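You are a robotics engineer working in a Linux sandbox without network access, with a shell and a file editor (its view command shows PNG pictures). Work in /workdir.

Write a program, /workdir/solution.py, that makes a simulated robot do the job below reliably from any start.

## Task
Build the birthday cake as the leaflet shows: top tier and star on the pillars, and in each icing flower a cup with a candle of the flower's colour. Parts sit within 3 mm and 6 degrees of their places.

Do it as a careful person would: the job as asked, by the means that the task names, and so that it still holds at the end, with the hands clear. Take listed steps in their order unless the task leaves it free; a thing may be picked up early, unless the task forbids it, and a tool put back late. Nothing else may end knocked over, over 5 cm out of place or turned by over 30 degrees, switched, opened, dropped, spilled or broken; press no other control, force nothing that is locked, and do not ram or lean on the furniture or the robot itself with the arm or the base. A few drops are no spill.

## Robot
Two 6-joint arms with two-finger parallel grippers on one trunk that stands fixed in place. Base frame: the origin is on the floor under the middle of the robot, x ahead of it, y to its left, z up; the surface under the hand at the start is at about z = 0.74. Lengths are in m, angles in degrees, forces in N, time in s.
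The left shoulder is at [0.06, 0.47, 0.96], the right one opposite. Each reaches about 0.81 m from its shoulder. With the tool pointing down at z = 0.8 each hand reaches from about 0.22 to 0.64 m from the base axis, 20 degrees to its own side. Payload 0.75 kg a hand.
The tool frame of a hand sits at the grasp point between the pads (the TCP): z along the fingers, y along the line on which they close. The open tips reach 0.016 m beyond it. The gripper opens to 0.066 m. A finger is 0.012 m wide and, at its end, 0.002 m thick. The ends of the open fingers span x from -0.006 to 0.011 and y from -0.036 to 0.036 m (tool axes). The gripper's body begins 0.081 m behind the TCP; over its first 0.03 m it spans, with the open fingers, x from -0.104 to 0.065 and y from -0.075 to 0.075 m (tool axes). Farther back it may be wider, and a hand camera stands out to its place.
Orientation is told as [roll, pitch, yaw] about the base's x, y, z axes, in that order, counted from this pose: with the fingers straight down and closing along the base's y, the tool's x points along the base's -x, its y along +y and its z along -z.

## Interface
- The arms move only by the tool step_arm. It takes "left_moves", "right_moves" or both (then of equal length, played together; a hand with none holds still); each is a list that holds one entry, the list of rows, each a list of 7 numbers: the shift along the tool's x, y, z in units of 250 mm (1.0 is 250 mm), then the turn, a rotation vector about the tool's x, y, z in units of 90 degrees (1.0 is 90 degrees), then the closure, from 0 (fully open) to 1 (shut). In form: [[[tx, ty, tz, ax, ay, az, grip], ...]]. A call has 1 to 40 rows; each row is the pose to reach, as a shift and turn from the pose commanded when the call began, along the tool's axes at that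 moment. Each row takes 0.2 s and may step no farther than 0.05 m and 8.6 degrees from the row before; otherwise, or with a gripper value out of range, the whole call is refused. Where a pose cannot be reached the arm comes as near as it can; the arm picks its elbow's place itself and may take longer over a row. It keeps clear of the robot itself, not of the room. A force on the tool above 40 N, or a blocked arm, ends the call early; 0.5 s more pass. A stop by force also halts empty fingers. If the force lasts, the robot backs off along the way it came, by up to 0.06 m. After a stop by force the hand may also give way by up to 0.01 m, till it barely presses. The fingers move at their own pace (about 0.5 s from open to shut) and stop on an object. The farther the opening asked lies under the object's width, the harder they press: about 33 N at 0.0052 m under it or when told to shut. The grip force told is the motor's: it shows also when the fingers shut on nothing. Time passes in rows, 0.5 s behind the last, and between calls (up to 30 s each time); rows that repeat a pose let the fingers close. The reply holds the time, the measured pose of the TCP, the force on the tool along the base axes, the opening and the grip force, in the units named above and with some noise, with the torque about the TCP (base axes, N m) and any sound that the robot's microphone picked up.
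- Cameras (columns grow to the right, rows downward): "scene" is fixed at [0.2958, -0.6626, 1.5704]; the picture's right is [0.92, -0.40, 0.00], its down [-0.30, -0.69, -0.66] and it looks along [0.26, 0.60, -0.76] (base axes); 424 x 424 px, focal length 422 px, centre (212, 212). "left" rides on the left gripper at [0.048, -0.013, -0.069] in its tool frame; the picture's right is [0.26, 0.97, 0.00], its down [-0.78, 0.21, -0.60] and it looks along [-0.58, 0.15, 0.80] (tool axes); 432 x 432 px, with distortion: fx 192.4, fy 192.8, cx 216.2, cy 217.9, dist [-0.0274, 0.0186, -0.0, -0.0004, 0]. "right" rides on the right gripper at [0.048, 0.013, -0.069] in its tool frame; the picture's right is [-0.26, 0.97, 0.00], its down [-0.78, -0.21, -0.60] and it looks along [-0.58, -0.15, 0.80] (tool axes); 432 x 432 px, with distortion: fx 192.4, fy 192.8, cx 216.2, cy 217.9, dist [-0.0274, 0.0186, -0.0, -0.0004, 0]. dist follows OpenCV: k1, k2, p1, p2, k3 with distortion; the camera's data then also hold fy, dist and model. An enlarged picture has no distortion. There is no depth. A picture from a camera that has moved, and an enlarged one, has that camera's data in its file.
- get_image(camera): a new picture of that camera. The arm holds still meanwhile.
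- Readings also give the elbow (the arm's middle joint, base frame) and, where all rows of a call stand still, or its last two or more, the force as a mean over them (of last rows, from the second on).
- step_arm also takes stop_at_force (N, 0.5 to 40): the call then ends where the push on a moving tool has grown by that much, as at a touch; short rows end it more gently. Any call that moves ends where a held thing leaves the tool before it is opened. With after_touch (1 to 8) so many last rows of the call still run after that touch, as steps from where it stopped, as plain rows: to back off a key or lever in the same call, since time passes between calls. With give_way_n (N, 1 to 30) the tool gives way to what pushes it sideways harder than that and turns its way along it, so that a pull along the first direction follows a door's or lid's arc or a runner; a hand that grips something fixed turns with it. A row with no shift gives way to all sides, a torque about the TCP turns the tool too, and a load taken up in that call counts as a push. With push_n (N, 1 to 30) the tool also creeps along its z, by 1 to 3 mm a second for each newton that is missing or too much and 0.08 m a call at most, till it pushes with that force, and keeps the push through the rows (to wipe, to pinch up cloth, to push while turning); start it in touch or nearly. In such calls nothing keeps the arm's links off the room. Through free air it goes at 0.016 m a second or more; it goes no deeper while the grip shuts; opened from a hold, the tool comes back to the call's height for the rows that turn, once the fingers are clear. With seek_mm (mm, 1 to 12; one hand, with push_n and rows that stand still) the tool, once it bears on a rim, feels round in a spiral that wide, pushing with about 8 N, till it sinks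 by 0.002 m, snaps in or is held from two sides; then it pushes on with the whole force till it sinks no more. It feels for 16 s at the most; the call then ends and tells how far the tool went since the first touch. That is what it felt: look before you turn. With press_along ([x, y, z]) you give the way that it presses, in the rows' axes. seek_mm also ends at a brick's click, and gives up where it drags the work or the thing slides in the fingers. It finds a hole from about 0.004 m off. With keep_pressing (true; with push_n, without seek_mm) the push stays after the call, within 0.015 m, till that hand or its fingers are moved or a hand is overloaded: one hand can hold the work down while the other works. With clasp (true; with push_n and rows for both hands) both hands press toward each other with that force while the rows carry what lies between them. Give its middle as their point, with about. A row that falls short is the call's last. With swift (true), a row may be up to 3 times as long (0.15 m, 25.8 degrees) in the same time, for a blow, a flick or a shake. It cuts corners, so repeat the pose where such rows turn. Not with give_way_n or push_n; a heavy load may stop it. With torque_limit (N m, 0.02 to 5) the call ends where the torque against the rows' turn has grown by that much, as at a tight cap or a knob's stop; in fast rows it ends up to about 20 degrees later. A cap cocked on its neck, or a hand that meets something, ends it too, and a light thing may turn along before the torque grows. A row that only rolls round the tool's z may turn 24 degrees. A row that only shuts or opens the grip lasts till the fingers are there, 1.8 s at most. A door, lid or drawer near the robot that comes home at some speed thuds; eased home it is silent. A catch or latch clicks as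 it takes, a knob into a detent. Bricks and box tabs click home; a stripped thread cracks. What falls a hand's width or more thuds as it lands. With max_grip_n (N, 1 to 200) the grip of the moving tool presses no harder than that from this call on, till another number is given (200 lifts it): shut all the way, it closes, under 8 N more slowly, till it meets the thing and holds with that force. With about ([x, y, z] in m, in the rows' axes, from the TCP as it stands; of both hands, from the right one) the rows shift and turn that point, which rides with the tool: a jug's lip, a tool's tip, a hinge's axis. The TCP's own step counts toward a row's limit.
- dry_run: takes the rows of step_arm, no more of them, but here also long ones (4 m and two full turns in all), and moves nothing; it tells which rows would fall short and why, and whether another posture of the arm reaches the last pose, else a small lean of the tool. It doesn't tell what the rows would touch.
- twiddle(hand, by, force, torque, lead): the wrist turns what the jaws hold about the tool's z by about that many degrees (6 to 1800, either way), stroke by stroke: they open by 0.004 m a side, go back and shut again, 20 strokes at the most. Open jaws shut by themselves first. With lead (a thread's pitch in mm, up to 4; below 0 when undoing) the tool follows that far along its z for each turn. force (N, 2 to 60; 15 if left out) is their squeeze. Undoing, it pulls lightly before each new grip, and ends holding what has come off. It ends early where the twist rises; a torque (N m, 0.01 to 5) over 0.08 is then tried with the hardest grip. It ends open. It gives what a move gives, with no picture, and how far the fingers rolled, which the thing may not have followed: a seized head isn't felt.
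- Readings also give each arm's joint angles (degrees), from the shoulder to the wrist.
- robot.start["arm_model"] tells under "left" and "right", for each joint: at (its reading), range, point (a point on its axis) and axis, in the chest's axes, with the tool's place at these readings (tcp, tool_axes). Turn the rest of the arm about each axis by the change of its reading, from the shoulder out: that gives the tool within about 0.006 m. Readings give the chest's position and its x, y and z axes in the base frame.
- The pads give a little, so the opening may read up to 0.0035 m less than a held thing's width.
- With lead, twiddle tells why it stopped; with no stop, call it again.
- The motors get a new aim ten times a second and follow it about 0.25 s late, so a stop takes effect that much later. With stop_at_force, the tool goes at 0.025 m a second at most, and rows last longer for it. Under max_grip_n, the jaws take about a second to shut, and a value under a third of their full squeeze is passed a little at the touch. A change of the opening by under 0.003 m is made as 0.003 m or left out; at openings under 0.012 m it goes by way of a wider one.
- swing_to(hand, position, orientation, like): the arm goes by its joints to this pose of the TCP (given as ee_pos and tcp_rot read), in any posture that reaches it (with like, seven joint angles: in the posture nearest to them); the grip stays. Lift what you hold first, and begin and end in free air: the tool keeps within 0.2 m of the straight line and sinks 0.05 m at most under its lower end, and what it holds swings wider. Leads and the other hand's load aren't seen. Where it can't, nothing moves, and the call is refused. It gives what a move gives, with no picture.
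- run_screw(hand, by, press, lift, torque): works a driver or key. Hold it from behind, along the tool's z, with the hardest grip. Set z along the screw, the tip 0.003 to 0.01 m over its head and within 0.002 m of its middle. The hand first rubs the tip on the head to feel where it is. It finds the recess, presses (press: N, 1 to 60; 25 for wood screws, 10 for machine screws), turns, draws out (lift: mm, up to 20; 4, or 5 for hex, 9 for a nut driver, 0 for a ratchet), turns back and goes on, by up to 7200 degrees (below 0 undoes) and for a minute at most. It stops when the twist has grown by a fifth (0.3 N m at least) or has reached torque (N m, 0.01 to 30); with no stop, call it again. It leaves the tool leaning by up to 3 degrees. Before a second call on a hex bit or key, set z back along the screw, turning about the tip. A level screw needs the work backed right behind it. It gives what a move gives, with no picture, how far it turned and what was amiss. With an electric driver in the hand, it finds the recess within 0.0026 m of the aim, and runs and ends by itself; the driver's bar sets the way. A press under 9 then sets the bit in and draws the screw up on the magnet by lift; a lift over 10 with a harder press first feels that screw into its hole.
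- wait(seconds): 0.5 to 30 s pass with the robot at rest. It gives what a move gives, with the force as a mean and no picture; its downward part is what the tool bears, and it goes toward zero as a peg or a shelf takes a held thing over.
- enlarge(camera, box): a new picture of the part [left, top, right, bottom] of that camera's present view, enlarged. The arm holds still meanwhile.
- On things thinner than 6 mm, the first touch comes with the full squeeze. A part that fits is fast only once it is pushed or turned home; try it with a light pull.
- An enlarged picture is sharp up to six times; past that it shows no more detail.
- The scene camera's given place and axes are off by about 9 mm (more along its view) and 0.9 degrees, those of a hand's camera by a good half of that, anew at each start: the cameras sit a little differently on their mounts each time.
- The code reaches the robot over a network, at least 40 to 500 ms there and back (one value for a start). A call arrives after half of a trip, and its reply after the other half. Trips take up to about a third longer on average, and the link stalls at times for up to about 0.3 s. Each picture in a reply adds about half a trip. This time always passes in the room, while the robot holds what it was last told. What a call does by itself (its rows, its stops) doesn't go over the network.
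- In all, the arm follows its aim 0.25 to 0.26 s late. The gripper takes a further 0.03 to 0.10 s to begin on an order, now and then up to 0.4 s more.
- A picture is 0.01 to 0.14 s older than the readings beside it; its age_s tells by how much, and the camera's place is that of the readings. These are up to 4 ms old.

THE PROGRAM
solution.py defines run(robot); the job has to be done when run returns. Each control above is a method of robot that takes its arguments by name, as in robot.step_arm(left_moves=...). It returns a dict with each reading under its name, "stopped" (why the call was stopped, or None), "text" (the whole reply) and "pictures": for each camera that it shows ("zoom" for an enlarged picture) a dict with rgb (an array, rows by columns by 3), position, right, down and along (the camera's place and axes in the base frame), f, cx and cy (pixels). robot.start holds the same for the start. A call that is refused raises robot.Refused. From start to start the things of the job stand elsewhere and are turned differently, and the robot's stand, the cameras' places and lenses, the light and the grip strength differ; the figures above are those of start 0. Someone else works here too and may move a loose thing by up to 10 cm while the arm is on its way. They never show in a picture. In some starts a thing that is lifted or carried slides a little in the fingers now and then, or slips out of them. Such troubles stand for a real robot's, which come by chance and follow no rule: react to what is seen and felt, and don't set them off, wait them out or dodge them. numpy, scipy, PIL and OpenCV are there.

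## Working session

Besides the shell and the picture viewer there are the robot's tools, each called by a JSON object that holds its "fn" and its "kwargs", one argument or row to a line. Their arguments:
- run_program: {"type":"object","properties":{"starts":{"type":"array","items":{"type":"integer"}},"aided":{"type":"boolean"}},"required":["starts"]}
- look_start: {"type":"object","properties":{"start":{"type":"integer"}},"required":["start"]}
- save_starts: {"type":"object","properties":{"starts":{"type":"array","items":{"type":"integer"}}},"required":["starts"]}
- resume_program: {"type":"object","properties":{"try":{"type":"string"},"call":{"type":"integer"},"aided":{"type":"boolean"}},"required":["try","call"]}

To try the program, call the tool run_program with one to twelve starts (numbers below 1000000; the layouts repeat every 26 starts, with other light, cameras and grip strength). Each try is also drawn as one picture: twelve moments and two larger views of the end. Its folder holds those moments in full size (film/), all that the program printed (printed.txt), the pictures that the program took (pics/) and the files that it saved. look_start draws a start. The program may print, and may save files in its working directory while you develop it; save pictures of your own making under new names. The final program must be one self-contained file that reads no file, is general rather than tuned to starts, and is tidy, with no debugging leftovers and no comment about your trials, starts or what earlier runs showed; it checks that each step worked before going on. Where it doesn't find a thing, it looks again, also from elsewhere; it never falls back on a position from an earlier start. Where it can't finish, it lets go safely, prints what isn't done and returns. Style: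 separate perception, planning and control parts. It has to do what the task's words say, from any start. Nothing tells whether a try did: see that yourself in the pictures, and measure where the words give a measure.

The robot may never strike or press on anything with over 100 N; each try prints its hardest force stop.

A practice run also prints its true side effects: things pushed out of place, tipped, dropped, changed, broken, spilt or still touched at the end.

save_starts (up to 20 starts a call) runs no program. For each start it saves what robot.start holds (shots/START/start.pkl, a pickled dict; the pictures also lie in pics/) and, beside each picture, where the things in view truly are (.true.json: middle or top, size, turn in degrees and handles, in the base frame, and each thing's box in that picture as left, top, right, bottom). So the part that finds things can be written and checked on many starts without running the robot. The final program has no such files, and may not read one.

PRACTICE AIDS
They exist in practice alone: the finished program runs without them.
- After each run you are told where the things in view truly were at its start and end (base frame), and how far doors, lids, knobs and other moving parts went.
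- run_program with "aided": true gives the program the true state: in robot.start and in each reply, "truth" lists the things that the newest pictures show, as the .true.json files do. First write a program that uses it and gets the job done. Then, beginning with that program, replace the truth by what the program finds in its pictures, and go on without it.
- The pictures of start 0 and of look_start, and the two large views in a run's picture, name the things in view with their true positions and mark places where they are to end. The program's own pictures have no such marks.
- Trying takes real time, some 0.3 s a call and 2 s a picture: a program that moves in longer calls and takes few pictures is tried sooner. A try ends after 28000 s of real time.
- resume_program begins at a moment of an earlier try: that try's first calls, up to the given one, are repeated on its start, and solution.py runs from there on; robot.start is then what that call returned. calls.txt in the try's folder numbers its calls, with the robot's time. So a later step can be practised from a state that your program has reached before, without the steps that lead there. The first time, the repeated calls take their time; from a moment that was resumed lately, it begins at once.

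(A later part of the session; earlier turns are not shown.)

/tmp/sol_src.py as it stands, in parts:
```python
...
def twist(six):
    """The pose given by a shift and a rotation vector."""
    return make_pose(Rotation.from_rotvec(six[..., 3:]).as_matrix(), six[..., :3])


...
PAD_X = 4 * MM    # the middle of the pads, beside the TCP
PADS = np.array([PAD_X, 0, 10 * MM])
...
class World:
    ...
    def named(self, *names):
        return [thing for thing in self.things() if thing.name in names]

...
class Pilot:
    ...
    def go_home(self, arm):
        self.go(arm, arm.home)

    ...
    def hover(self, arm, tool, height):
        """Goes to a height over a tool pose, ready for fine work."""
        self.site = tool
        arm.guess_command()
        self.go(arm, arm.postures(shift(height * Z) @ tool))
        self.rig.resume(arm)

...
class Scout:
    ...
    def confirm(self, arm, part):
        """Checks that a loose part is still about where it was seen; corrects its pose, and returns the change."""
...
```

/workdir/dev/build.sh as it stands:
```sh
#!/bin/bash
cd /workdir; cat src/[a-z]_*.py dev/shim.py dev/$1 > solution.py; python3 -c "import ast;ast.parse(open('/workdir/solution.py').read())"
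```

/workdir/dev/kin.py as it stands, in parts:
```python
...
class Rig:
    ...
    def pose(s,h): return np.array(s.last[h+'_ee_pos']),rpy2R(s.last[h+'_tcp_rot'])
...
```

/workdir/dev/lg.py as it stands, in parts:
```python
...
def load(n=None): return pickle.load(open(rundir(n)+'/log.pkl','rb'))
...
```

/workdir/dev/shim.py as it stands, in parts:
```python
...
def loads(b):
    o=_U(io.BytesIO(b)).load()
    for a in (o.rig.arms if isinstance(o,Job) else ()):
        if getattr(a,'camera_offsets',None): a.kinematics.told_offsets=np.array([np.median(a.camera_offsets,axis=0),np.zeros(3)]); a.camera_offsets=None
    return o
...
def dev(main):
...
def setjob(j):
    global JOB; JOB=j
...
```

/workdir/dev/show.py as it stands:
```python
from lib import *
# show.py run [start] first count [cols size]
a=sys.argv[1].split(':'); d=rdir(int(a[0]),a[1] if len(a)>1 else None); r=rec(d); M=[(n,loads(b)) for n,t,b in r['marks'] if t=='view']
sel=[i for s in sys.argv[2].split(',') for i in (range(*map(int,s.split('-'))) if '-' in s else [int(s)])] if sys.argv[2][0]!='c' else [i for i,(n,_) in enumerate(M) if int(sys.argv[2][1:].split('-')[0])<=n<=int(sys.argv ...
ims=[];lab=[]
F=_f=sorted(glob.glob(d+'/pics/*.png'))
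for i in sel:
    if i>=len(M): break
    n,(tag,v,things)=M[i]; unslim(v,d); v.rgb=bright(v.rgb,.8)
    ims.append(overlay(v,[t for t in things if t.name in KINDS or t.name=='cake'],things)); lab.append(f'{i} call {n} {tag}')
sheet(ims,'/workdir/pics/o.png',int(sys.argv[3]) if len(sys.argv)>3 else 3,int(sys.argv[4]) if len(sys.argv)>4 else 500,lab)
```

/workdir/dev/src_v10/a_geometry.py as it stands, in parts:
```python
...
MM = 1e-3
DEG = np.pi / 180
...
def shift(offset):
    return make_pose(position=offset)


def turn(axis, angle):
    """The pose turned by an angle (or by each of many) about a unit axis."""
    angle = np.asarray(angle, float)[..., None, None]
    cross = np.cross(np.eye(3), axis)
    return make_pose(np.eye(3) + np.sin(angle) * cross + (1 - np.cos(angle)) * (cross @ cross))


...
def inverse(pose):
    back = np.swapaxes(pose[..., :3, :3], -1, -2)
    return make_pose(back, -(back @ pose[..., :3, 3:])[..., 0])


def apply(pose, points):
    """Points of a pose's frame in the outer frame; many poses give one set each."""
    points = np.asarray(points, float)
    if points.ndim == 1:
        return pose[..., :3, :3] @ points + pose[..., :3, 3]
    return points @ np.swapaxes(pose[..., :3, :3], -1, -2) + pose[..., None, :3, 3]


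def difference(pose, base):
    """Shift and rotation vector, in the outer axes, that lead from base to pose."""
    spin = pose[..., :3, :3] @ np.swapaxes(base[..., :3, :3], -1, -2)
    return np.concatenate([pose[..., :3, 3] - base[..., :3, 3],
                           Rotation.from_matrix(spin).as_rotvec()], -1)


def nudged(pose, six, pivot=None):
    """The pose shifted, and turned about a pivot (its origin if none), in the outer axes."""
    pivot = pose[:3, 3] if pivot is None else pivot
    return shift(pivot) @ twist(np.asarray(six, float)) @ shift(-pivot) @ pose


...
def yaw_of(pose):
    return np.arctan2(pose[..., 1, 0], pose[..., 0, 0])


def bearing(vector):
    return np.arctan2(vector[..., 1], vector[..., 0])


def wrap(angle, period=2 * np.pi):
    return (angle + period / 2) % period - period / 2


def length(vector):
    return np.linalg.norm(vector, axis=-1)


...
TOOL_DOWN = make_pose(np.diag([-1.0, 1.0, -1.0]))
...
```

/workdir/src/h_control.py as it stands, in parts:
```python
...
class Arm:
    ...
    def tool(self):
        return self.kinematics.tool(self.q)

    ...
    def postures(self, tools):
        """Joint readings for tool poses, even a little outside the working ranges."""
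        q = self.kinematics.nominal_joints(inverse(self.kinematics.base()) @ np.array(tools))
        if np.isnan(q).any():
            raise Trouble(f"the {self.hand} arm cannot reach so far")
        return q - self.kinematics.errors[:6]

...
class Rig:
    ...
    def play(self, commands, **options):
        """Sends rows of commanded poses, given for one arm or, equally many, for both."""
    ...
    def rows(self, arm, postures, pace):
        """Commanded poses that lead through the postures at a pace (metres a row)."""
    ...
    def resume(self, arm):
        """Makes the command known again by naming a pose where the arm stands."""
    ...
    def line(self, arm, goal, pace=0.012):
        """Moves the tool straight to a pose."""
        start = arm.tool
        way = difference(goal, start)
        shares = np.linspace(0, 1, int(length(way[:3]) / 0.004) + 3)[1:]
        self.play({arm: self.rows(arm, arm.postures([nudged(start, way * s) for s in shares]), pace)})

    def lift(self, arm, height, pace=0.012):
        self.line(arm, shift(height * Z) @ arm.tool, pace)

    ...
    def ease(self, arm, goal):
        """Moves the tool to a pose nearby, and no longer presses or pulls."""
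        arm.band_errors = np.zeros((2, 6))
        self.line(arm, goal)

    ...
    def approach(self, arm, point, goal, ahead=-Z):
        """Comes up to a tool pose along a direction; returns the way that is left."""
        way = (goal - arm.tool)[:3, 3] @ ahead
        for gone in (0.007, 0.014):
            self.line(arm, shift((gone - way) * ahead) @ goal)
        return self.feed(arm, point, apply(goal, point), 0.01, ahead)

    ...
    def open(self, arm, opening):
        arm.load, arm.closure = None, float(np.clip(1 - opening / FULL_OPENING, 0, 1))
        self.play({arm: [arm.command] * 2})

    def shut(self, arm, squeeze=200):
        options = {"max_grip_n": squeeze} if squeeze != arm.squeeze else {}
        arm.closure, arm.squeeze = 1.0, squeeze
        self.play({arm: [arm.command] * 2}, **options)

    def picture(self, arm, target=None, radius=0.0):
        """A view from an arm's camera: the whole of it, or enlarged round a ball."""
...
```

```bash
cd /workdir; ls runs | grep -E "start(4|23|30|49|56|75|82|101|108|127|134|153|160|179)$"; for d in 034 035 036 037; do echo == $d; ls -d runs/${d}_*; grep -a "^#" runs/${d}_*/full.txt | cut -c1-200 | head -50; done; ls runs/033_start49
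```

```text
012_start23
012_start4
017_start30
033_start49
034_start49
035_start49
036_start49
037_start49
038_start49
040_start56
041_start56
== 034
runs/034_start49
# setbacks 3 undone ['cup', 'cup', 'cup']
== 035
runs/035_start49
# (5, '') [-1.5 -1.1 -4.1] 0.0144 [-17.3, 7.9, 3.3] [-6.9, 7.0, 2.1] ([0.479, 0.279, 0.76], 1, -101.0)
#   [-0.7  0.3  0.5] 3.2 0.0144
#   [-0.1 -1.3  2.8] 2.6 0.0147 [20.3, -11.2, -3.3] ([0.482, 0.278, 0.76], 8, -131.0)
== 036
runs/036_start49
# (200, 'twist', 21) [-1.   0.8 -4.9] 0.0134 ([0.479, 0.281, 0.761], 1, -125.0)
#   [-1.6  1.2 -0.4] 0.7 0.0134 ([0.479, 0.281, 0.761], 3, -157.0)
#   [-2.  -3.2 -1. ] 2.7 0.0134 ([0.477, 0.283, 0.761], 2, -166.0)
# the arm was stopped: stopped in row 7 (left hand): the held thing left the tool; the commanded pose is now the measured one
# after ([0.473, 0.294, 0.76], 4, -159.0)
# a cup is no longer where it was
# after ([0.473, 0.294, 0.76], 5, -161.0)
== 037
runs/037_start49
# [-1.  -0.8 -3.6] 0.0131 [-3.3, 4.3, 0.7] ([0.48, 0.279, 0.76], 2, -95.0, [(0.773, 0), (0.773, 0), (0.773, 0), (0.773, 0)])
#   [-0.2 -0.3 -0.1] 3.6 0.0131 [9.6, -5.1, -11.6] ([0.48, 0.28, 0.761], 6, -98.0, [(0.773, 0), (0.773, 0), (0.773, 0), (0.773, 0)])
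#   [-1.4  1.8  1.1] 4.6 0.0134 [16.6, -9.6, -4.3] ([0.477, 0.282, 0.761], 2, -98.0, [(0.773, 0), (0.773, 0), (0.773, 0), (0.773, 0)])
#   [ 3.7 -4.2 13.1] 0.0 0.0 [6.3, -3.0, -5.1] ([0.498, 0.27, 0.761], 4, -96.0, [(0.773, 0), (0.773, 5), (0.773, 0), (0.773, 0)])
#   [ 5.4 -4.8 16.9] 0.0 0.0 [4.6, -2.3, -3.2] ([0.498, 0.27, 0.761], 4, -96.0, [(0.773, 0), (0.773, 5), (0.773, 0), (0.773, 0)])
#   [ 6.  -5.1 19.2] 0.0 0.0 [2.7, -1.0, -2.3] ([0.498, 0.27, 0.761], 4, -96.0, [(0.773, 0), (0.773, 5), (0.773, 0), (0.773, 0)])
#   [ 6.6 -5.3 20.6] 0.0 0.0 [1.5, -0.5, -2.5] ([0.498, 0.27, 0.761], 4, -96.0, [(0.773, 0), (0.773, 5), (0.773, 0), (0.773, 0)])
#   [ 6.8 -5.4 21.4] 0.0 0.0 [1.9, -0.7, -0.7] ([0.498, 0.27, 0.761], 4, -96.0, [(0.773, 0), (0.773, 5), (0.773, 0), (0.773, 0)])
#   [ 7.  -5.4 22. ] 0.0 0.0 [0.8, -0.2, -0.7] ([0.498, 0.27, 0.761], 4, -96.0, [(0.773, 0), (0.773, 5), (0.773, 0), (0.773, 0)])
#   [ 7.1 -5.4 22.3] 0.0 0.0 [0.5, -0.1, -1.8] ([0.498, 0.27, 0.761], 4, -96.0, [(0.773, 0), (0.773, 5), (0.773, 0), (0.773, 0)])
#   [ 7.2 -5.5 22.5] 0.0 0.0 [0.0, -0.1, 0.4] ([0.498, 0.27, 0.761], 4, -96.0, [(0.773, 0), (0.773, 5), (0.773, 0), (0.773, 0)])
#   [ 7.3 -5.5 22.9] 0.0 0.0 [0.3, -1.1, 0.5] ([0.498, 0.27, 0.761], 4, -96.0, [(0.773, 0), (0.773, 5), (0.773, 0), (0.773, 0)])
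#   [ 7.3 -5.5 23. ] 0.0 0.0 [-0.8, -0.1, -0.6] ([0.498, 0.27, 0.761], 4, -96.0, [(0.773, 0), (0.773, 5), (0.773, 0), (0.773, 0)])
# the arm was stopped: stopped in row 1 (left hand): the held thing left the tool; the commanded pose is now the measured one
# after ([0.498, 0.27, 0.761], 4, -96.0, [(0.773, 0), (0.773, 5), (0.773, 0)])
calls.txt
film
film.png
full.txt
pics
printed.txt
rec.pkl
solution.py
```

{"fn": "look_start", "kwargs": {
  "start": 23
}}

```text
t: 0.0
left_ee_pos: [0.3305, 0.2575, 1.092]
left_tcp_rot: [0.5, 0.4, 0.0]
left_force: [0.5, -0.4, 0.7]
left_moment: [-0.05, -0.07, 0.02]
left_opening: 0.0659
left_gripper_force: 0.1
left_joint angles: [38.3, -2.2, 0.0, 86.6, -0.1, 96.3, 38.2]
left_elbow: [0.098, 0.44, 1.262]
right_ee_pos: [0.3496, -0.053, 0.9837]
right_tcp_rot: [-0.7, 0.5, 0.1]
right_force: [-0.3, 0.1, -0.2]
right_moment: [-0.01, 0.02, -0.02]
right_opening: 0.0659
right_gripper_force: 0.0
right_joint angles: [55.2, 32.3, 0.0, 57.3, 0.1, 91.2, 55.1]
right_elbow: [0.1798, -0.2972, 1.1822]
chest position: [-0.0001, -0.0001, 0.9602]
chest axes: [[1.0, 0.0, 0.0], [0.0, 1.0, 0.0], [0.0, 0.0, 1.0]]
pictures: runs/053_start23/pics/000_scene.png, runs/053_start23/pics/000_right.png, runs/053_start23/pics/000_left.png
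```

View /workdir/runs/053_start23/pics/000_scene.png

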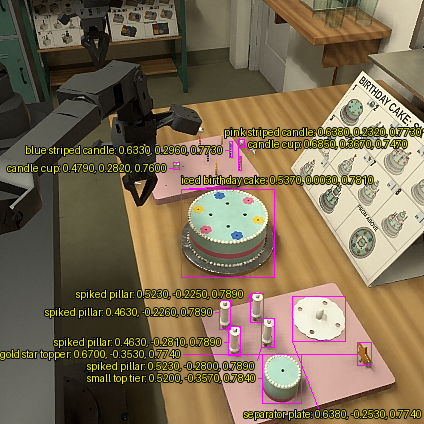

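```bash
cd /workdir; python3 dev/show.py 37:49 c1-60 3 400 | tail -1; python3 - <<'E'
import json,glob
for s in range(26):
    T={}
    for f in glob.glob(f'/workdir/shots/{s}/**/*.true.json',recursive=True):
        d=json.load(open(f)); d=d if isinstance(d,list) else d.get('things',d)
        for t in d:
            if 'cup' in t['name']: T[(t['name'],tuple(t['centre']))]=t
    print(s,sorted((t['centre'][2],t['tilt']) for t in T.values()))
E
```

```text
0 [(0.747, 86), (0.747, 88), (0.755, 180), (0.759, 6)]
1 [(0.747, 85), (0.747, 86), (0.747, 86), (0.747, 86), (0.747, 88)]
2 [(0.747, 86), (0.747, 86), (0.747, 86), (0.747, 86)]
3 [(0.747, 86), (0.747, 86), (0.747, 88), (0.755, 180), (0.759, 0)]
4 [(0.747, 86), (0.747, 86), (0.747, 86), (0.755, 180)]
5 [(0.747, 86), (0.747, 86), (0.747, 86), (0.747, 88)]
6 [(0.747, 86), (0.747, 86), (0.747, 86), (0.755, 180)]
7 [(0.747, 86), (0.747, 86), (0.747, 86), (0.747, 88)]
8 [(0.747, 86), (0.747, 86), (0.747, 88), (0.759, 0)]
9 [(0.747, 85), (0.747, 86), (0.755, 180), (0.755, 180), (0.759, 0)]
10 [(0.747, 86), (0.747, 86), (0.747, 88), (0.747, 88)]
11 [(0.747, 86), (0.747, 86), (0.747, 88), (0.747, 88)]
12 [(0.747, 86), (0.747, 86), (0.755, 180), (0.755, 180)]
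13 [(0.747, 86), (0.747, 88), (0.755, 180), (0.759, 0)]
14 [(0.747, 85), (0.747, 86), (0.747, 86), (0.755, 180), (0.755, 180)]
15 [(0.747, 86), (0.747, 86), (0.747, 88), (0.759, 0)]
16 [(0.747, 86), (0.747, 86), (0.747, 88), (0.755, 180)]
17 [(0.747, 88), (0.755, 180), (0.759, 0), (0.759, 0)]
18 [(0.747, 85), (0.747, 86), (0.747, 86), (0.747, 86)]
19 [(0.747, 86), (0.747, 86), (0.747, 86), (0.747, 88), (0.755, 180)]
20 [(0.747, 85), (0.747, 86), (0.747, 86), (0.747, 86)]
21 [(0.747, 86), (0.747, 86), (0.747, 86), (0.747, 88)]
22 [(0.747, 86), (0.747, 86), (0.747, 86), (0.755, 180)]
23 [(0.747, 86), (0.747, 86), (0.747, 86), (0.76, 0)]
24 [(0.747, 86), (0.747, 86), (0.747, 88), (0.759, 0)]
25 [(0.747, 86), (0.747, 86), (0.747, 88), (0.759, 0), (0.759, 0)]
```

View /workdir/pics/o.png

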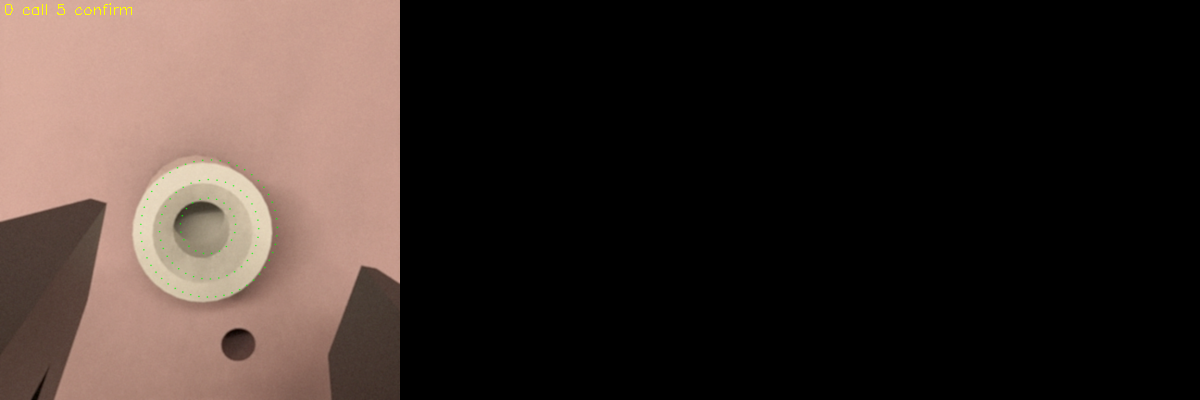

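```bash
cd /workdir; ls runs/037_start49/pics | head -40; cat runs/037_start49/printed.txt | tail -5; cat runs/037_start49/solution.py | sed -n '/^def main/,$p'; sed -n '/^def main/,$p' runs/035_start49/solution.py
```

```text
412_zoom.json
412_zoom.png
417_zoom.json
417_zoom.png
425_left.json
425_left.png
427_left.json
427_left.png
429_left.json
429_left.png
433_left.json
433_left.png
435_left.json
435_left.png
438_left.json
438_left.png
440_left.json
440_left.png
443_left.json
443_left.png
445_left.json
445_left.png
448_left.json
448_left.png
450_left.json
450_left.png
453_left.json
453_left.png
455_left.json
455_left.png
460_left.json
460_left.png
 arm was stopped: stopped in row 1 (left hand): the held thing left the tool; the commanded pose is now the measured one
# after ([0.498, 0.27, 0.761], 4, -96.0, [(0.773, 0), (0.773, 5), (0.773, 0)])

calls 43 pics 15 sim 776 real 73 in calls 71
def main(robot):
    r=pickle.load(open(f'/workdir/runs/033_start49/rec.pkl','rb')); job=loads([m for m in r['marks'] if m[1]=='move' and m[0]==368][-1][2]); job.rig.robot=robot; setjob(job)
    rig,w=job.rig,job.world; places=w.open_places(); tr=job.plan(lambda p:p.next_move(places)); arm,part,grip=tr.arm,tr.part,tr.grip
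    def cup():
        rig.picture(arm); t=min((t for t in robot.truth if 'cup' in t['name']),key=lambda t:length(t['centre']-part.centre)); return t['centre'],t['tilt'],t['yaw'],[(c['centre'][2],c['tilt']) for c in robot.truth if 'striped' in c['name']]
    def F(): return next(l['reply']['left_force'] for l in robot.log[::-1] if 'left_force' in l['reply'])
    rig.open(arm,grip.opening)
    try:
        job.pilot.hover(arm,on_its_rest(part)@tr.grasp,part.kind.rise); job.scout.confirm(arm,part); goal=shift(-2*MM*Z)@part.pose@tr.grasp
        rig.approach(arm,PADS,goal); rig.shut(arm); print('\n#',(difference(arm.tool,goal)[:3]/MM).round(1),arm.opening,F(),cup()); start=arm.tool
        for k in range(12):
            up=(arm.tool-start)[2,3]+3*MM
            if up<14*MM: rig.line(arm,shift(up*Z)@start)
            if k>1: rig.call('wait',seconds=20)
            print('#  ',(difference(arm.tool,start)[:3]/MM).round(1),round(arm.held_down/MM,1),arm.opening,F(),cup())
        rig.ease(arm,start)
    except Trouble as e: print('#',e); rig.resume(arm)
    rig.open(arm,grip.opening); rig.lift(arm,part.kind.rise); print('# after',cup())
run=dev(main)
def main(robot):
    r=pickle.load(open(f'/workdir/runs/033_start49/rec.pkl','rb')); job=loads([m for m in r['marks'] if m[1]=='move' and m[0]==368][-1][2]); job.rig.robot=robot; setjob(job)
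    rig,w=job.rig,job.world; places=w.open_places(); tr=job.plan(lambda p:p.next_move(places)); arm,part,grip=tr.arm,tr.part,tr.grip
    def cup():
        rig.picture(arm); t=min((t for t in robot.truth if 'cup' in t['name']),key=lambda t:length(t['centre']-part.centre)); return t['centre'],t['tilt'],t['yaw']
    def F(): return next(l['reply']['left_force'] for l in robot.log[::-1] if 'left_force' in l['reply'])
    rig.open(arm,grip.opening)
    for how in HOWS:
        job.pilot.hover(arm,on_its_rest(part)@tr.grasp,part.kind.rise); job.scout.confirm(arm,part); goal=part.pose@tr.grasp
        rig.approach(arm,PADS,goal); f0=F(); rig.shut(arm,how[0]); print('\n#',how,(difference(arm.tool,goal)[:3]/MM).round(1),arm.opening,f0,F(),cup()); start=arm.tool; c=part.centre
        for k in range(8):
            s=(-1)**k; up=(arm.tool-start)[2,3]+(3*MM if arm.held_down<5*MM else 0)
            six=np.r_[0,0,up,0,0,0]+{'':np.zeros(6),'twist':np.r_[0,0,0,0,0,s*8*DEG],'side':np.r_[[X,Y,-X,-Y][k%4]*2*MM,0,0,0],'rock':np.r_[0,0,0,[X,Y,-X,-Y][k%4]*3*DEG]}[how[1]]
            rig.line(arm,nudged(start,six,c)); print('#  ',(difference(arm.tool,start)[:3]/MM).round(1),round(arm.held_down/MM,1),arm.opening,*([F(),cup()] if k%2 else []))
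            if (arm.tool-start)[2,3]>9*MM: break
        rig.ease(arm,goal); rig.open(arm,grip.opening); rig.lift(arm,part.kind.rise)
run=dev(main)
```

```bash
cd /workdir; sed -n 1,110p src/a_geometry.py | grep -n "def \|^[A-Z]" ; grep -n "def tool_attitude" -A8 src/*.py; grep -n "def nudged" -A8 src/*.py; cat > dev/x15.py <<'E'
def main(robot):
    r=pickle.load(open(f'/workdir/runs/033_start49/rec.pkl','rb')); job=loads([m for m in r['marks'] if m[1]=='move' and m[0]==368][-1][2]); job.rig.robot=robot; setjob(job)
    rig,w=job.rig,job.world; arm=rig.arms[0]; part=min(w.loose,key=lambda p:length(p.centre-[.479,.282,.76])); board=min(w.named('board'),key=lambda b:length(b.centre-part.centre))
    print('# board yaw',yaw_of(board.pose)/DEG,board.centre,apply(inverse(board.pose),part.pose[:3,3]))
    def cup():
        rig.picture(arm); t=min((t for t in robot.truth if 'cup' in t['name']),key=lambda t:length(t['centre']-part.centre)); c=[c for c in robot.truth if 'striped' in c['name']]
        return t['centre'],t['tilt'],t['yaw'],min(c,key=lambda c:c['centre'][0])['centre'] if c else None
    def F(): return next((l['reply']['left_force'],l['reply']['left_moment']) for l in robot.log[::-1] if 'left_force' in l['reply'])
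    job.pilot.go_home(rig.arms[1]); rig.open(arm,24*MM)
    for heading in HEADINGS:
      try:
        d=apply(turn(Z,yaw_of(board.pose)+heading*DEG),X); yaw=wrap(bearing(d)-np.pi/2,np.pi)
        grasp=shift(5.5*MM*Z)@turn(Z,yaw)@TOOL_DOWN@shift(-PAD_X*X-12*MM*Z)
        job.pilot.hover(arm,shift(part.pose[:3,3])@grasp,part.kind.rise); job.scout.confirm(arm,part); goal=shift(part.pose[:3,3])@grasp
        rig.approach(arm,PADS,goal); rig.shut(arm); print('\n#',heading,d,(difference(arm.tool,goal)[:3]/MM).round(1),arm.opening,F(),cup()); start=arm.tool; pivot=part.pose[:3,3]+7*MM*d
        for a in range(5,46,5):
            g=nudged(start,np.r_[0,0,0,np.cross(Z,d)*a*DEG],pivot); rig.line(arm,g)
            print('#  ',a,(difference(arm.tool,g)/np.repeat([MM,DEG],3)).round(1),round(arm.held_down/MM,1),arm.opening,F(),cup())
        rig.ease(arm,arm.tool)
        rig.lift(arm,0.012); print('# lifted',arm.opening,cup())
      except Trouble as e: print('#',e); rig.resume(arm)
      rig.open(arm,24*MM); rig.lift(arm,part.kind.rise); print('# after',cup())
HEADINGS=[90]
run=dev(main)
E
dev/build.sh x15.py
```

```text
3:Sections: geometry, models of the things, perception, planning, control, the job.
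4:Lengths are in metres and angles in radians; a pose is a 4 x 4 matrix.
15:MM = 1e-3
16:DEG = np.pi / 180
17:X, Y, Z = np.eye(3)
18:HANDS = ("left", "right")
29:def make_pose(rotation=np.eye(3), position=(0.0, 0.0, 0.0)):
36:def shift(offset):
40:def turn(axis, angle):
47:def twist(six):
52:def inverse(pose):
57:def apply(pose, points):
65:def difference(pose, base):
72:def nudged(pose, six, pivot=None):
78:def planar(x, y, z, yaw):
82:def yaw_of(pose):
86:def bearing(vector):
90:def wrap(angle, period=2 * np.pi):
94:def length(vector):
98:def unit(vector):
102:def lean_of(pose):
107:def first_answer(answers):
src/a_geometry.py:120:def tool_attitude(heading, tilt, spin=0.0):
src/a_geometry.py-121-    """The tool pointing down, tilted towards a heading, then spun about its own axis."""
src/a_geometry.py-122-    return turn(Z, heading) @ turn(Y, -np.asarray(tilt)) @ TOOL_DOWN @ turn(Z, spin)
src/a_geometry.py-123-
src/a_geometry.py-124-
src/a_geometry.py-125-class Kinematics:
src/a_geometry.py-126-    """One arm: its nominal chain, and the errors by which the true arm differs from it."""
src/a_geometry.py-127-
src/a_geometry.py-128-    UPPER_ARM = np.array([0.05955, 0.0, 0.3])
src/a_geometry.py:72:def nudged(pose, six, pivot=None):
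src/a_geometry.py-73-    """The pose shifted, and turned about a pivot (its origin if none), in the outer axes."""
src/a_geometry.py-74-    pivot = pose[:3, 3] if pivot is None else pivot
src/a_geometry.py-75-    return shift(pivot) @ twist(np.asarray(six, float)) @ shift(-pivot) @ pose
src/a_geometry.py-76-
src/a_geometry.py-77-
src/a_geometry.py-78-def planar(x, y, z, yaw):
src/a_geometry.py-79-    return shift(np.stack(np.broadcast_arrays(x, y, z), -1)) @ turn(Z, yaw)
src/a_geometry.py-80-
```

{"fn": "resume_program", "kwargs": {
  "try": "033_start49",
  "call": 368,
  "aided": true
}}

```text
start 49: the program ran to its end; ended at 577 s after 37 calls; force stops 1, the hardest at 40 N; side effects: none; picture: runs/054_start49/film.png
truly, at the start (base frame, m): iced birthday cake middle [0.537, 0.003, 0.781], turned -150.0 degrees; spiked pillar middle [0.463, -0.226, 0.789], turned -89.0 degrees; spiked pillar middle [0.523, -0.225, 0.789], turned -89.0 degrees; spiked pillar middle [0.463, -0.281, 0.789], turned -89.0 degrees; spiked pillar middle [0.523, -0.28, 0.789], turned -89.0 degrees; separator plate middle [0.638, -0.253, 0.774], turned -89.0 degrees; small top tier middle [0.52, -0.357, 0.784], turned -89.0 degrees; gold star topper middle [0.67, -0.353, 0.774], turned -89.0 degrees; pink striped candle middle [0.562, 0.356, 0.773], turned -85.0 degrees; candle cup middle [0.685, 0.367, 0.747], turned 163.0 degrees; blue striped candle middle [0.633, 0.296, 0.773], turned -85.0 degrees; candle cup middle [0.437, 0.407, 0.747], turned 107.0 degrees; yellow striped candle middle [0.573, 0.226, 0.773], turned -85.0 degrees; candle cup middle [0.366, 0.263, 0.747], turned -130.0 degrees; pink striped candle middle [0.638, 0.232, 0.773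], turned -85.0 degrees; candle cup middle [0.479, 0.281, 0.76], turned -95.0 degrees
truly, at the end (base frame, m): iced birthday cake middle [0.537, 0.004, 0.781], turned -150.0 degrees; spiked pillar middle [0.547, 0.039, 0.832], turned 51.0 degrees; spiked pillar middle [0.573, -0.006, 0.832], turned 51.0 degrees; spiked pillar middle [0.527, -0.032, 0.832], turned 118.0 degrees; spiked pillar middle [0.502, 0.013, 0.832], turned 89.0 degrees; separator plate middle [0.638, -0.253, 0.774], turned -89.0 degrees; small top tier middle [0.519, -0.357, 0.784], turned -89.0 degrees; gold star topper middle [0.669, -0.353, 0.774], turned -89.0 degrees; pink striped candle middle [0.564, 0.354, 0.773], turned -86.0 degrees; blue striped candle middle [0.634, 0.294, 0.773], turned -86.0 degrees; yellow striped candle middle [0.573, 0.225, 0.773], turned -86.0 degrees; candle cup middle [0.366, 0.263, 0.747], turned -130.0 degrees; pink striped candle middle [0.638, 0.229, 0.773], turned -86.0 degrees; candle cup middle [0.479, 0.281, 0.762], turned -104.0 degrees; blue striped candle middle [0.569, 0.289, 0.773], turned -86.0 degrees; candle cup middle [0.711, 0.324, 0.747], turned 175.0 degrees
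): the force on the tool passed its limit at 40 N (the readings are from after the stop); the commanded pose is now the measured one
# after ([0.479, 0.281, 0.762], 22, -104.0, [0.564, 0.354, 0.773])

calls 37 pics 12 sim 577 real 31 in calls 30
```

```bash
cd /workdir; grep -a "^#\|   !" runs/054_start49/full.txt | cut -c1-260; ls runs/054_start49/pics | tail -30 | grep png | tr '\n' ' '
```

```text
# board yaw 94.08157058129011 [0.538 0.285 0.751] [-0.003  0.054 -0.001]
# 90 [-0.997 -0.071  0.   ] [ 0.2 -0.7 -0.6] 0.0134 ([3.8, -0.4, 5.6], [0.18, 0.26, 0.13]) ([0.479, 0.281, 0.76], 1, -98.0, [0.568, 0.291, 0.773])
#   5 [-0.5  0.3 -1.3 -0.3  0.2  0.7] 1.2 0.0134 ([16.6, -10.0, -10.7], [-0.3, 0.69, -0.01]) ([0.479, 0.282, 0.76], 5, -96.0, [0.567, 0.291, 0.773])
#   10 [-0.2  0.6 -1.3  0.4  0.4  0.3] 2.3 0.0131 ([14.6, -6.6, -6.4], [0.15, 0.53, 0.2]) ([0.479, 0.282, 0.76], 9, -99.0, [0.562, 0.356, 0.773])
#   15 [-1.   0.6 -1.2 -0.1 -0.   0.2] 3.1 0.0134 ([15.2, -6.2, -9.7], [0.09, 0.83, 0.25]) ([0.478, 0.282, 0.76], 11, -99.0, [0.562, 0.356, 0.773])
#   20 [-0.7  0.6 -0.7 -0.3  0.2  0.5] 3.3 0.0138 ([15.3, -6.7, -9.2], [0.15, 0.92, 0.34]) ([0.477, 0.282, 0.76], 13, -98.0, [0.562, 0.356, 0.773])
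#   25 [-0.3  0.8 -0.6 -0.1  0.5  0.7] 1.5 0.0144 ([13.9, -6.7, -7.8], [0.27, 0.77, 0.37]) ([0.477, 0.282, 0.761], 15, -97.0, [0.562, 0.356, 0.773])
#   30 [ 0.1  0.5  0.  -0.2  0.4  0.8] 0.3 0.0154 ([11.8, -6.8, -6.9], [0.22, 0.82, 0.44]) ([0.477, 0.282, 0.761], 18, -96.0, [0.562, 0.356, 0.773])
#   35 [-0.6  0.2  0.9 -0.4 -0.2  0.9] -0.9 0.0157 ([1.8, -2.5, 6.6], [-0.07, 0.23, 0.44]) ([0.477, 0.283, 0.761], 23, -95.0, [0.562, 0.356, 0.773])
#   40 [-0.1 -0.2  1.6 -0.9 -0.1  0.9] -2.1 0.016 ([-0.1, 0.5, 8.0], [-0.47, 0.5, 0.1]) ([0.477, 0.282, 0.762], 25, -96.0, [0.562, 0.356, 0.773])
#   45 [ 0.1 -0.7  1.8 -1.1  0.1  0.8] -2.2 0.0163 ([0.2, -1.7, 9.1], [-0.45, 0.63, 0.11]) ([0.477, 0.282, 0.762], 27, -95.0, [0.562, 0.356, 0.773])
   ! 33 step_arm stopped in row 1 (left hand): the force on the tool passed its limit at 40 N (the readings are from after the stop); the commanded pose is now the measured one ["left joints allow a turn about the tool's z of: [230.0, -110.0]", 'stops so far: 
# the arm was stopped: stopped in row 1 (left hand): the force on the tool passed its limit at 40 N (the readings are from after the stop); the commanded pose is now the measured one
# after ([0.479, 0.281, 0.762], 22, -104.0, [0.564, 0.354, 0.773])
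411_zoom.png 417_zoom.png 425_left.png 427_left.png 429_left.png 432_left.png 434_left.png 436_left.png 438_left.png 440_left.png 442_left.png 444_left.png 449_left.png 
```

```bash
cd /workdir; cat > dev/x15.py <<'E'
def main(robot):
    r=pickle.load(open(f'/workdir/runs/033_start49/rec.pkl','rb')); job=loads([m for m in r['marks'] if m[1]=='move' and m[0]==368][-1][2]); job.rig.robot=robot; setjob(job)
    rig,w=job.rig,job.world; arm=rig.arms[0]; part=min(w.loose,key=lambda p:length(p.centre-[.479,.282,.76])); board=min(w.named('board'),key=lambda b:length(b.centre-part.centre))
    def cup():
        rig.picture(arm); t=min((t for t in robot.truth if 'cup' in t['name']),key=lambda t:length(t['centre']-part.centre)); c=[c for c in robot.truth if 'striped' in c['name']]
        return t['centre'],t['tilt'],t['yaw'],min(c,key=lambda c:c['centre'][0])['centre'] if c else None
    def F(): return next((l['reply']['left_force']) for l in robot.log[::-1] if 'left_force' in l['reply'])
    job.pilot.go_home(rig.arms[1]); rig.open(arm,24*MM)
    for heading,how,amp,n in TRIES:
      try:
        d=apply(turn(Z,yaw_of(board.pose)+heading*DEG),X); yaw=wrap(bearing(d)-np.pi/2,np.pi)
        grasp=shift(6.5*MM*Z)@turn(Z,yaw)@TOOL_DOWN@shift(-PAD_X*X-12*MM*Z)
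        job.pilot.hover(arm,shift(part.pose[:3,3])@grasp,part.kind.rise); job.scout.confirm(arm,part); goal=shift(part.pose[:3,3])@grasp
        rig.approach(arm,PADS,goal); rig.shut(arm); print('\n#',heading,how,(difference(arm.tool,goal)[:3]/MM).round(1),arm.opening,F(),cup()); start=arm.tool; pivot=part.pose[:3,3]-4*MM*Z; up=0
        axis={'rock':np.cross(Z,d),'twist':Z,'nod':d}[how]; local=apply(inverse(start),pivot)
        for k in range(n):
            up=(apply(arm.tool,local)-pivot)[2]+PULL
            for a in np.linspace(0 if k==0 else -amp,amp,5)[1:]*(-1)**k:
                g=shift(up*Z)@nudged(start,np.r_[0,0,0,axis*a*DEG],pivot); rig.line(arm,g); print(f'{F()[2]:.0f}/{arm.held_down/MM:.1f}',end=' ')
            print('\n#  ',k,((apply(arm.tool,local)-pivot)/MM).round(1),round(arm.held_down/MM,1),arm.opening,F(),cup())
            if up>20*MM: break
        rig.line(arm,shift(up*Z)@start); print('# straight',arm.opening,cup())
      except Trouble as e: print('#',e); rig.resume(arm)
      rig.open(arm,24*MM); rig.lift(arm,part.kind.rise); print('# after',cup())
TRIES=[(90,'rock',25,10)]; PULL=2.5*MM
run=dev(main)
E
dev/build.sh x15.py
```

```text
(no output)
```

{"fn": "resume_program", "kwargs": {
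  "try": "033_start49",
  "call": 368,
  "aided": true
}}

```text
start 49: the program ran to its end; ended at 571 s after 24 calls; force stops 0; side effects: none; picture: runs/055_start49/film.png
truly, at the start (base frame, m): iced birthday cake middle [0.537, 0.003, 0.781], turned -150.0 degrees; spiked pillar middle [0.463, -0.226, 0.789], turned -89.0 degrees; spiked pillar middle [0.523, -0.225, 0.789], turned -89.0 degrees; spiked pillar middle [0.463, -0.281, 0.789], turned -89.0 degrees; spiked pillar middle [0.523, -0.28, 0.789], turned -89.0 degrees; separator plate middle [0.638, -0.253, 0.774], turned -89.0 degrees; small top tier middle [0.52, -0.357, 0.784], turned -89.0 degrees; gold star topper middle [0.67, -0.353, 0.774], turned -89.0 degrees; pink striped candle middle [0.562, 0.356, 0.773], turned -85.0 degrees; candle cup middle [0.685, 0.367, 0.747], turned 163.0 degrees; blue striped candle middle [0.633, 0.296, 0.773], turned -85.0 degrees; candle cup middle [0.437, 0.407, 0.747], turned 107.0 degrees; yellow striped candle middle [0.573, 0.226, 0.773], turned -85.0 degrees; candle cup middle [0.366, 0.263, 0.747], turned -130.0 degrees; pink striped candle middle [0.638, 0.232, 0.773], turned -85.0 degrees; candle cup middle [0.479, 0.281, 0.76], turned -95.0 degrees
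truly, at the end (base frame, m): iced birthday cake middle [0.537, 0.004, 0.781], turned -150.0 degrees; spiked pillar middle [0.547, 0.039, 0.832], turned 51.0 degrees; spiked pillar middle [0.573, -0.006, 0.832], turned 51.0 degrees; spiked pillar middle [0.527, -0.032, 0.832], turned 118.0 degrees; spiked pillar middle [0.502, 0.013, 0.832], turned 89.0 degrees; separator plate middle [0.638, -0.253, 0.774], turned -89.0 degrees; small top tier middle [0.519, -0.357, 0.784], turned -89.0 degrees; gold star topper middle [0.669, -0.353, 0.774], turned -89.0 degrees; pink striped candle middle [0.56, 0.369, 0.773], turned -91.0 degrees; candle cup middle [0.685, 0.367, 0.747], turned 163.0 degrees; blue striped candle middle [0.627, 0.306, 0.773], turned -88.0 degrees; candle cup middle [0.366, 0.263, 0.747], turned -130.0 degrees; pink striped candle middle [0.63, 0.242, 0.773], turned -92.0 degrees; candle cup middle [0.476, 0.299, 0.763], turned -104.0 degrees; blue striped candle middle [0.562, 0.304, 0.773], turned -89.0 degrees; candle cup middle [0.711, 0.324, 0.747], turned 175.0 degrees
d one']
# the arm was stopped: stopped in row 3 (left hand): the held thing left the tool; the commanded pose is now the measured one
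# after ([0.476, 0.299, 0.763], 27, -103.0, [0.56, 0.369, 0.773])

calls 24 pics 4 sim 571 real 22 in calls 21
```

```bash
cd /workdir; tail -n +2 runs/055_start49/full.txt | cut -c1-200
```

```text
d: -1.2 1.1 9.1; 0 d: 0.3 0.3 4.2; 0 d: 0.3 0.3 1.9; 0 d: 0.6 0.1 0.5; 0.12 
# 90 rock [ 0.4 -0.6 -0.4] 0.0134 [5.8, -0.4, 4.2] ([0.479, 0.281, 0.76], 2, -97.0, [0.568, 0.291, 0.773])
-10/3.7 -13/5.8 -9/3.3 -15/1.5 
#   0 [-1.1 -2.1  1.9] 1.5 0.0122 [12.3, -7.8, -15.0] ([0.475, 0.289, 0.762], 25, -105.0, [0.559, 0.362, 0.773])
   ! 20 step_arm stopped in row 3 (left hand): the held thing left the tool; the commanded pose is now the measured one ["left joints allow a turn about the tool's z of: [130.0, -210.0]", 'stopped in 
# the arm was stopped: stopped in row 3 (left hand): the held thing left the tool; the commanded pose is now the measured one
# after ([0.476, 0.299, 0.763], 27, -103.0, [0.56, 0.369, 0.773])
```

```bash
cd /workdir; cat > dev/x15.py <<'E'
def main(robot):
    r=pickle.load(open(f'/workdir/runs/033_start49/rec.pkl','rb')); job=loads([m for m in r['marks'] if m[1]=='move' and m[0]==368][-1][2]); job.rig.robot=robot; setjob(job)
    rig,w=job.rig,job.world; arm=rig.arms[0]; part=min(w.loose,key=lambda p:length(p.centre-[.479,.282,.76])); board=min(w.named('board'),key=lambda b:length(b.centre-part.centre))
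    def cup():
        rig.picture(arm); t=min((t for t in robot.truth if 'cup' in t['name']),key=lambda t:length(t['centre']-part.centre)); c=[c for c in robot.truth if 'striped' in c['name']]
        return t['centre'],t['tilt'],t['yaw'],min(c,key=lambda c:c['centre'][0])['centre'] if c else None
    def F(): return next((l['reply']['left_force']) for l in robot.log[::-1] if 'left_force' in l['reply'])
    job.pilot.go_home(rig.arms[1]); rig.open(arm,30*MM)
    d=apply(turn(Z,yaw_of(board.pose)+90*DEG),X); yaw=wrap(bearing(d)-np.pi/2,np.pi); axis=np.cross(Z,d); off=None
    for k,(a0,a1) in enumerate(STROKES):
      try:
        def grasp(a): return shift(8*MM*Z)@twist(np.r_[0,0,0,axis*a*DEG])@turn(Z,yaw)@TOOL_DOWN@shift(-PAD_X*X-12*MM*Z)
        if k==0:
            job.pilot.hover(arm,shift(part.pose[:3,3])@grasp(0),part.kind.rise); job.scout.confirm(arm,part); off=part.pose[:3,3]-cup()[0]
        c=cup(); th=c[1]*DEG; o=c[0]+off; mid=o+7.5*MM*(np.cos(th)*Z+np.sin(th)*d); pivot=o+6*MM*(np.cos(th)*d-np.sin(th)*Z)
        goal=shift(mid-8*MM*Z)@grasp(a0); ahead=goal[:3,2]
        rig.line(arm,shift(-0.03*ahead)@goal)
        left=rig.approach(arm,PADS,goal,ahead); rig.shut(arm); print('\n#',k,(difference(arm.tool,goal)[:3]/MM).round(1),arm.opening,F(),cup()); start=arm.tool
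        for n,a in enumerate(np.arange(7.5,a1-a0+1,7.5)):
            g=shift(PULL*Z)@nudged(start,np.r_[0,0,0,axis*a*DEG],pivot); rig.line(arm,g)
            print('#  ',a0+a,(difference(arm.tool,g)[:3]/MM).round(1),round(arm.held_down/MM,1),arm.opening,F(),cup() if n%2 else '')
      except Trouble as e: print('#',e); rig.resume(arm)
      rig.open(arm,30*MM); rig.line(arm,arm.tool@shift(-0.03*Z)); c=cup(); print('# after',c)
      if c[1]>75: break
STROKES=[(0,45),(-7.5,45),(0,45),(0,45)]; PULL=1*MM
run=dev(main)
E
dev/build.sh x15.py
```

```text
(no output)
```

{"fn": "resume_program", "kwargs": {
  "try": "033_start49",
  "call": 368,
  "aided": true
}}

```text
start 49: the program ran to its end; ended at 632 s after 92 calls; force stops 2, the hardest at 40 N; side effects: none; picture: runs/056_start49/film.png
truly, at the start (base frame, m): iced birthday cake middle [0.537, 0.003, 0.781], turned -150.0 degrees; spiked pillar middle [0.463, -0.226, 0.789], turned -89.0 degrees; spiked pillar middle [0.523, -0.225, 0.789], turned -89.0 degrees; spiked pillar middle [0.463, -0.281, 0.789], turned -89.0 degrees; spiked pillar middle [0.523, -0.28, 0.789], turned -89.0 degrees; separator plate middle [0.638, -0.253, 0.774], turned -89.0 degrees; small top tier middle [0.52, -0.357, 0.784], turned -89.0 degrees; gold star topper middle [0.67, -0.353, 0.774], turned -89.0 degrees; pink striped candle middle [0.562, 0.356, 0.773], turned -85.0 degrees; candle cup middle [0.685, 0.367, 0.747], turned 163.0 degrees; blue striped candle middle [0.633, 0.296, 0.773], turned -85.0 degrees; candle cup middle [0.437, 0.407, 0.747], turned 107.0 degrees; yellow striped candle middle [0.573, 0.226, 0.773], turned -85.0 degrees; candle cup middle [0.366, 0.263, 0.747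], turned -130.0 degrees; pink striped candle middle [0.638, 0.232, 0.773], turned -85.0 degrees; candle cup middle [0.479, 0.281, 0.76], turned -95.0 degrees
truly, at the end (base frame, m): iced birthday cake middle [0.537, 0.004, 0.781], turned -150.0 degrees; spiked pillar middle [0.547, 0.039, 0.832], turned 51.0 degrees; spiked pillar middle [0.573, -0.006, 0.832], turned 51.0 degrees; spiked pillar middle [0.527, -0.032, 0.832], turned 118.0 degrees; spiked pillar middle [0.502, 0.013, 0.832], turned 89.0 degrees; separator plate middle [0.638, -0.253, 0.774], turned -89.0 degrees; small top tier middle [0.519, -0.357, 0.784], turned -89.0 degrees; gold star topper middle [0.669, -0.353, 0.774], turned -89.0 degrees; pink striped candle middle [0.544, 0.358, 0.773], turned -82.0 degrees; candle cup middle [0.685, 0.367, 0.747], turned 163.0 degrees; blue striped candle middle [0.61, 0.293, 0.773], turned -95.0 degrees; candle cup middle [0.358, 0.263, 0.747], turned -150.0 degrees; pink striped candle middle [0.61, 0.229, 0.773], turned -83.0 degrees; candle cup middle [0.45, 0.289, 0.761], turned -109.0 degrees; blue striped candle middle [0.545, 0.293, 0.773], turned -89.0 degrees; candle cup middle [0.711, 0.324, 0.747], turned 175.0 degrees
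d one']
# the arm was stopped: stopped in row 3 (left hand): the held thing left the tool; the commanded pose is now the measured one
# after ([0.45, 0.289, 0.761], 19, -109.0, [0.544, 0.358, 0.773])

calls 92 pics 23 sim 631 real 93 in calls 92
```

```bash
cd /workdir; grep -a "^#\|Error" runs/056_start49/full.txt | cut -c1-200
```

```text
# 0 [-1.  -1.  -1.4] 0.0131 [-7.8, 4.1, 3.0] ([0.478, 0.281, 0.759], 0, -97.0, [0.567, 0.29, 0.773])
#   7.5 [-0.4  0.9 -0.6] 0.1 0.0144 [14.6, -6.8, -6.1] 
#   15.0 [-0.6  1.5 -1.1] 1.0 0.0141 [12.8, -6.4, -5.4] ([0.476, 0.281, 0.76], 8, -97.0, [0.561, 0.354, 0.773])
#   22.5 [-0.6  1.2 -0.8] 1.1 0.0147 [11.8, -5.2, -6.9] 
#   30.0 [-0.2  1.2  0.6] 0.4 0.0154 [10.5, -6.7, -5.8] ([0.476, 0.281, 0.761], 15, -97.0, [0.562, 0.353, 0.773])
#   37.5 [0.  0.8 1.7] -1.5 0.016 [0.6, 1.8, 6.0] 
#   45.0 [0.3 0.3 2.4] -2.7 0.0166 [0.0, 0.1, 9.3] ([0.476, 0.281, 0.761], 18, -97.0, [0.562, 0.353, 0.773])
# after ([0.477, 0.279, 0.76], 4, -101.0, [0.562, 0.353, 0.773])
# 1 [ 0.9 -0.3 -0.5] 0.0134 [-9.9, 0.9, 3.5] ([0.477, 0.278, 0.76], 5, -106.0, [0.566, 0.287, 0.773])
#   0.0 [-1.6  1.1 -3.2] 3.1 0.0131 [17.6, -6.5, -3.5] 
#   7.5 [-1.7  1.7 -4. ] 4.6 0.0131 [16.0, -5.9, -4.1] ([0.474, 0.279, 0.76], 6, -97.0, [0.563, 0.287, 0.773])
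#   15.0 [-1.3  2.5 -4.4] 5.5 0.0131 [15.6, -6.0, -5.0] 
#   22.5 [-1.7  3.2 -4. ] 5.4 0.0134 [12.8, -4.7, -4.1] ([0.473, 0.279, 0.761], 19, -98.0, [0.56, 0.35, 0.773])
#   30.0 [-1.2  2.9 -3. ] 3.8 0.0138 [11.2, -4.6, -2.7] 
#   37.5 [-1.9  2.1 -1.5] 1.0 0.0147 [0.3, 2.6, 6.2] ([0.472, 0.278, 0.762], 29, -99.0, [0.561, 0.347, 0.773])
# the arm was stopped: stopped in row 2 (left hand): the force on the tool passed its limit at 40 N (the readings are from after the stop); the commanded pose is now the measured one
# after ([0.473, 0.277, 0.763], 34, -100.0, [0.562, 0.346, 0.773])
# 2 [ 3.2  2.1 -1.1] 0.016 [-3.1, -0.5, 8.6] ([0.475, 0.275, 0.765], 16, -102.0, [0.559, 0.215, 0.773])
#   7.5 [-0.3  0.7 -2.6] 2.7 0.0125 [16.6, -7.0, -10.1] 
#   15.0 [-0.7  1.3 -2.5] 3.1 0.0128 [15.1, -7.3, -10.1] ([0.47, 0.276, 0.765], 14, -108.0, [0.552, 0.345, 0.773])
#   22.5 [-1.2  1.1 -2.7] 3.5 0.0125 [15.2, -7.5, -10.9] 
#   30.0 [-1.3  0.9 -3. ] 3.6 0.0131 [12.2, -6.6, -12.6] ([0.468, 0.275, 0.764], 29, -107.0, [0.552, 0.345, 0.773])
#   37.5 [-1.8  1.2 -2. ] 0.5 0.0128 [1.2, 0.6, 3.7] 
# the arm was stopped: stopped in row 2 (left hand): the force on the tool passed its limit at 40 N (the readings are from after the stop); the commanded pose is now the measured one
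# after ([0.466, 0.274, 0.763], 33, -104.0, [0.55, 0.345, 0.773])
# 3 [ 0.4  0.3 -1.8] 0.0131 [4.7, -3.3, 5.7] ([0.462, 0.275, 0.761], 1, -108.0, [0.553, 0.281, 0.773])
#   7.5 [-0.4  0.6 -1.9] 2.2 0.0131 [16.0, -7.3, -13.7] 
#   15.0 [-1.3 -0.8 -2.2] 2.7 0.0131 [14.0, -8.0, -9.3] ([0.46, 0.277, 0.76], 13, -107.0, [0.548, 0.348, 0.773])
#   22.5 [-1.8 -0.9 -1.2] 1.9 0.0134 [12.4, -7.8, -8.6] 
# the arm was stopped: stopped in row 3 (left hand): the held thing left the tool; the commanded pose is now the measured one
# after ([0.45, 0.289, 0.761], 19, -109.0, [0.544, 0.358, 0.773])
```

```bash
cd /workdir; cat > dev/x15.py <<'E'
def main(robot):
    r=pickle.load(open(f'/workdir/runs/033_start49/rec.pkl','rb')); job=loads([m for m in r['marks'] if m[1]=='move' and m[0]==368][-1][2]); job.rig.robot=robot; setjob(job)
    rig,w=job.rig,job.world; arm=rig.arms[0]; part=min(w.loose,key=lambda p:length(p.centre-[.479,.282,.76])); board=min(w.named('board'),key=lambda b:length(b.centre-part.centre))
    def cup():
        rig.picture(arm); t=min((t for t in robot.truth if 'cup' in t['name']),key=lambda t:length(t['centre']-part.centre)); c=[c for c in robot.truth if 'striped' in c['name']]
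        return t['centre'],t['tilt'],t['yaw'],min(c,key=lambda c:c['centre'][0])['centre'] if c else None
    def F(): return next((l['reply']['left_force'],l['reply']['left_moment']) for l in robot.log[::-1] if 'left_force' in l['reply'])
    job.pilot.go_home(rig.arms[1]); rig.open(arm,26*MM)
    d=apply(turn(Z,yaw_of(board.pose)+HEADING*DEG),X); yaw=wrap(bearing(d)-np.pi/2,np.pi); axis=np.cross(Z,d); off=None
    grasp=shift(H0*Z)@turn(Z,yaw)@TOOL_DOWN@shift(-PAD_X*X-16*MM*Z)
    job.pilot.hover(arm,shift(part.pose[:3,3])@grasp,part.kind.rise); job.scout.confirm(arm,part); off=part.pose[:3,3]-cup()[0]; level=part.pose[2,3]
    for k,amp in enumerate(STROKES):
      try:
        c=cup(); th=c[1]*DEG; o=np.r_[(c[0]+off)[:2],level]
        goal=shift(o)@grasp
        rig.line(arm,shift(0.03*Z)@goal)
        left=rig.approach(arm,PADS,goal); rig.shut(arm); c=cup(); print('\n#',k,(difference(arm.tool,goal)[:3]/MM).round(1),arm.opening,F(),c); start=arm.tool
        depth=13.6*MM-(c[0][2]-.76); pivot=o+LEVER*d*np.sign(amp); tip=apply(inverse(start),o-depth*Z)
        poses=[nudged(start,np.r_[0,0,0,axis*a*DEG],pivot) for a in np.linspace(0,amp,9)[1:]]
        rig.play({arm:rig.rows(arm,arm.postures(poses),0.02)}); print('#   tilted',(difference(arm.tool,poses[-1])[:3]/MM).round(1),arm.opening,F(),cup())
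        t=apply(arm.tool,tip); here=arm.tool
        poses=[nudged(here,np.r_[0,0,0,-axis*a*DEG],t) for a in np.linspace(0,amp,9)[1:]]
        rig.play({arm:rig.rows(arm,arm.postures(poses),0.02)}); print('#   back',(difference(arm.tool,start)[:3]/MM).round(1),arm.opening,F(),cup())
      except Trouble as e: print('#',e); rig.resume(arm)
      rig.open(arm,26*MM); rig.line(arm,arm.tool@shift(-0.025*Z)); c=cup(); print('# after',c)
      if c[1]>75: break
STROKES=[30,30,30,30]; HEADING=180; H0=1*MM; LEVER=10*MM
run=dev(main)
E
dev/build.sh x15.py
```

```text
(no output)
```

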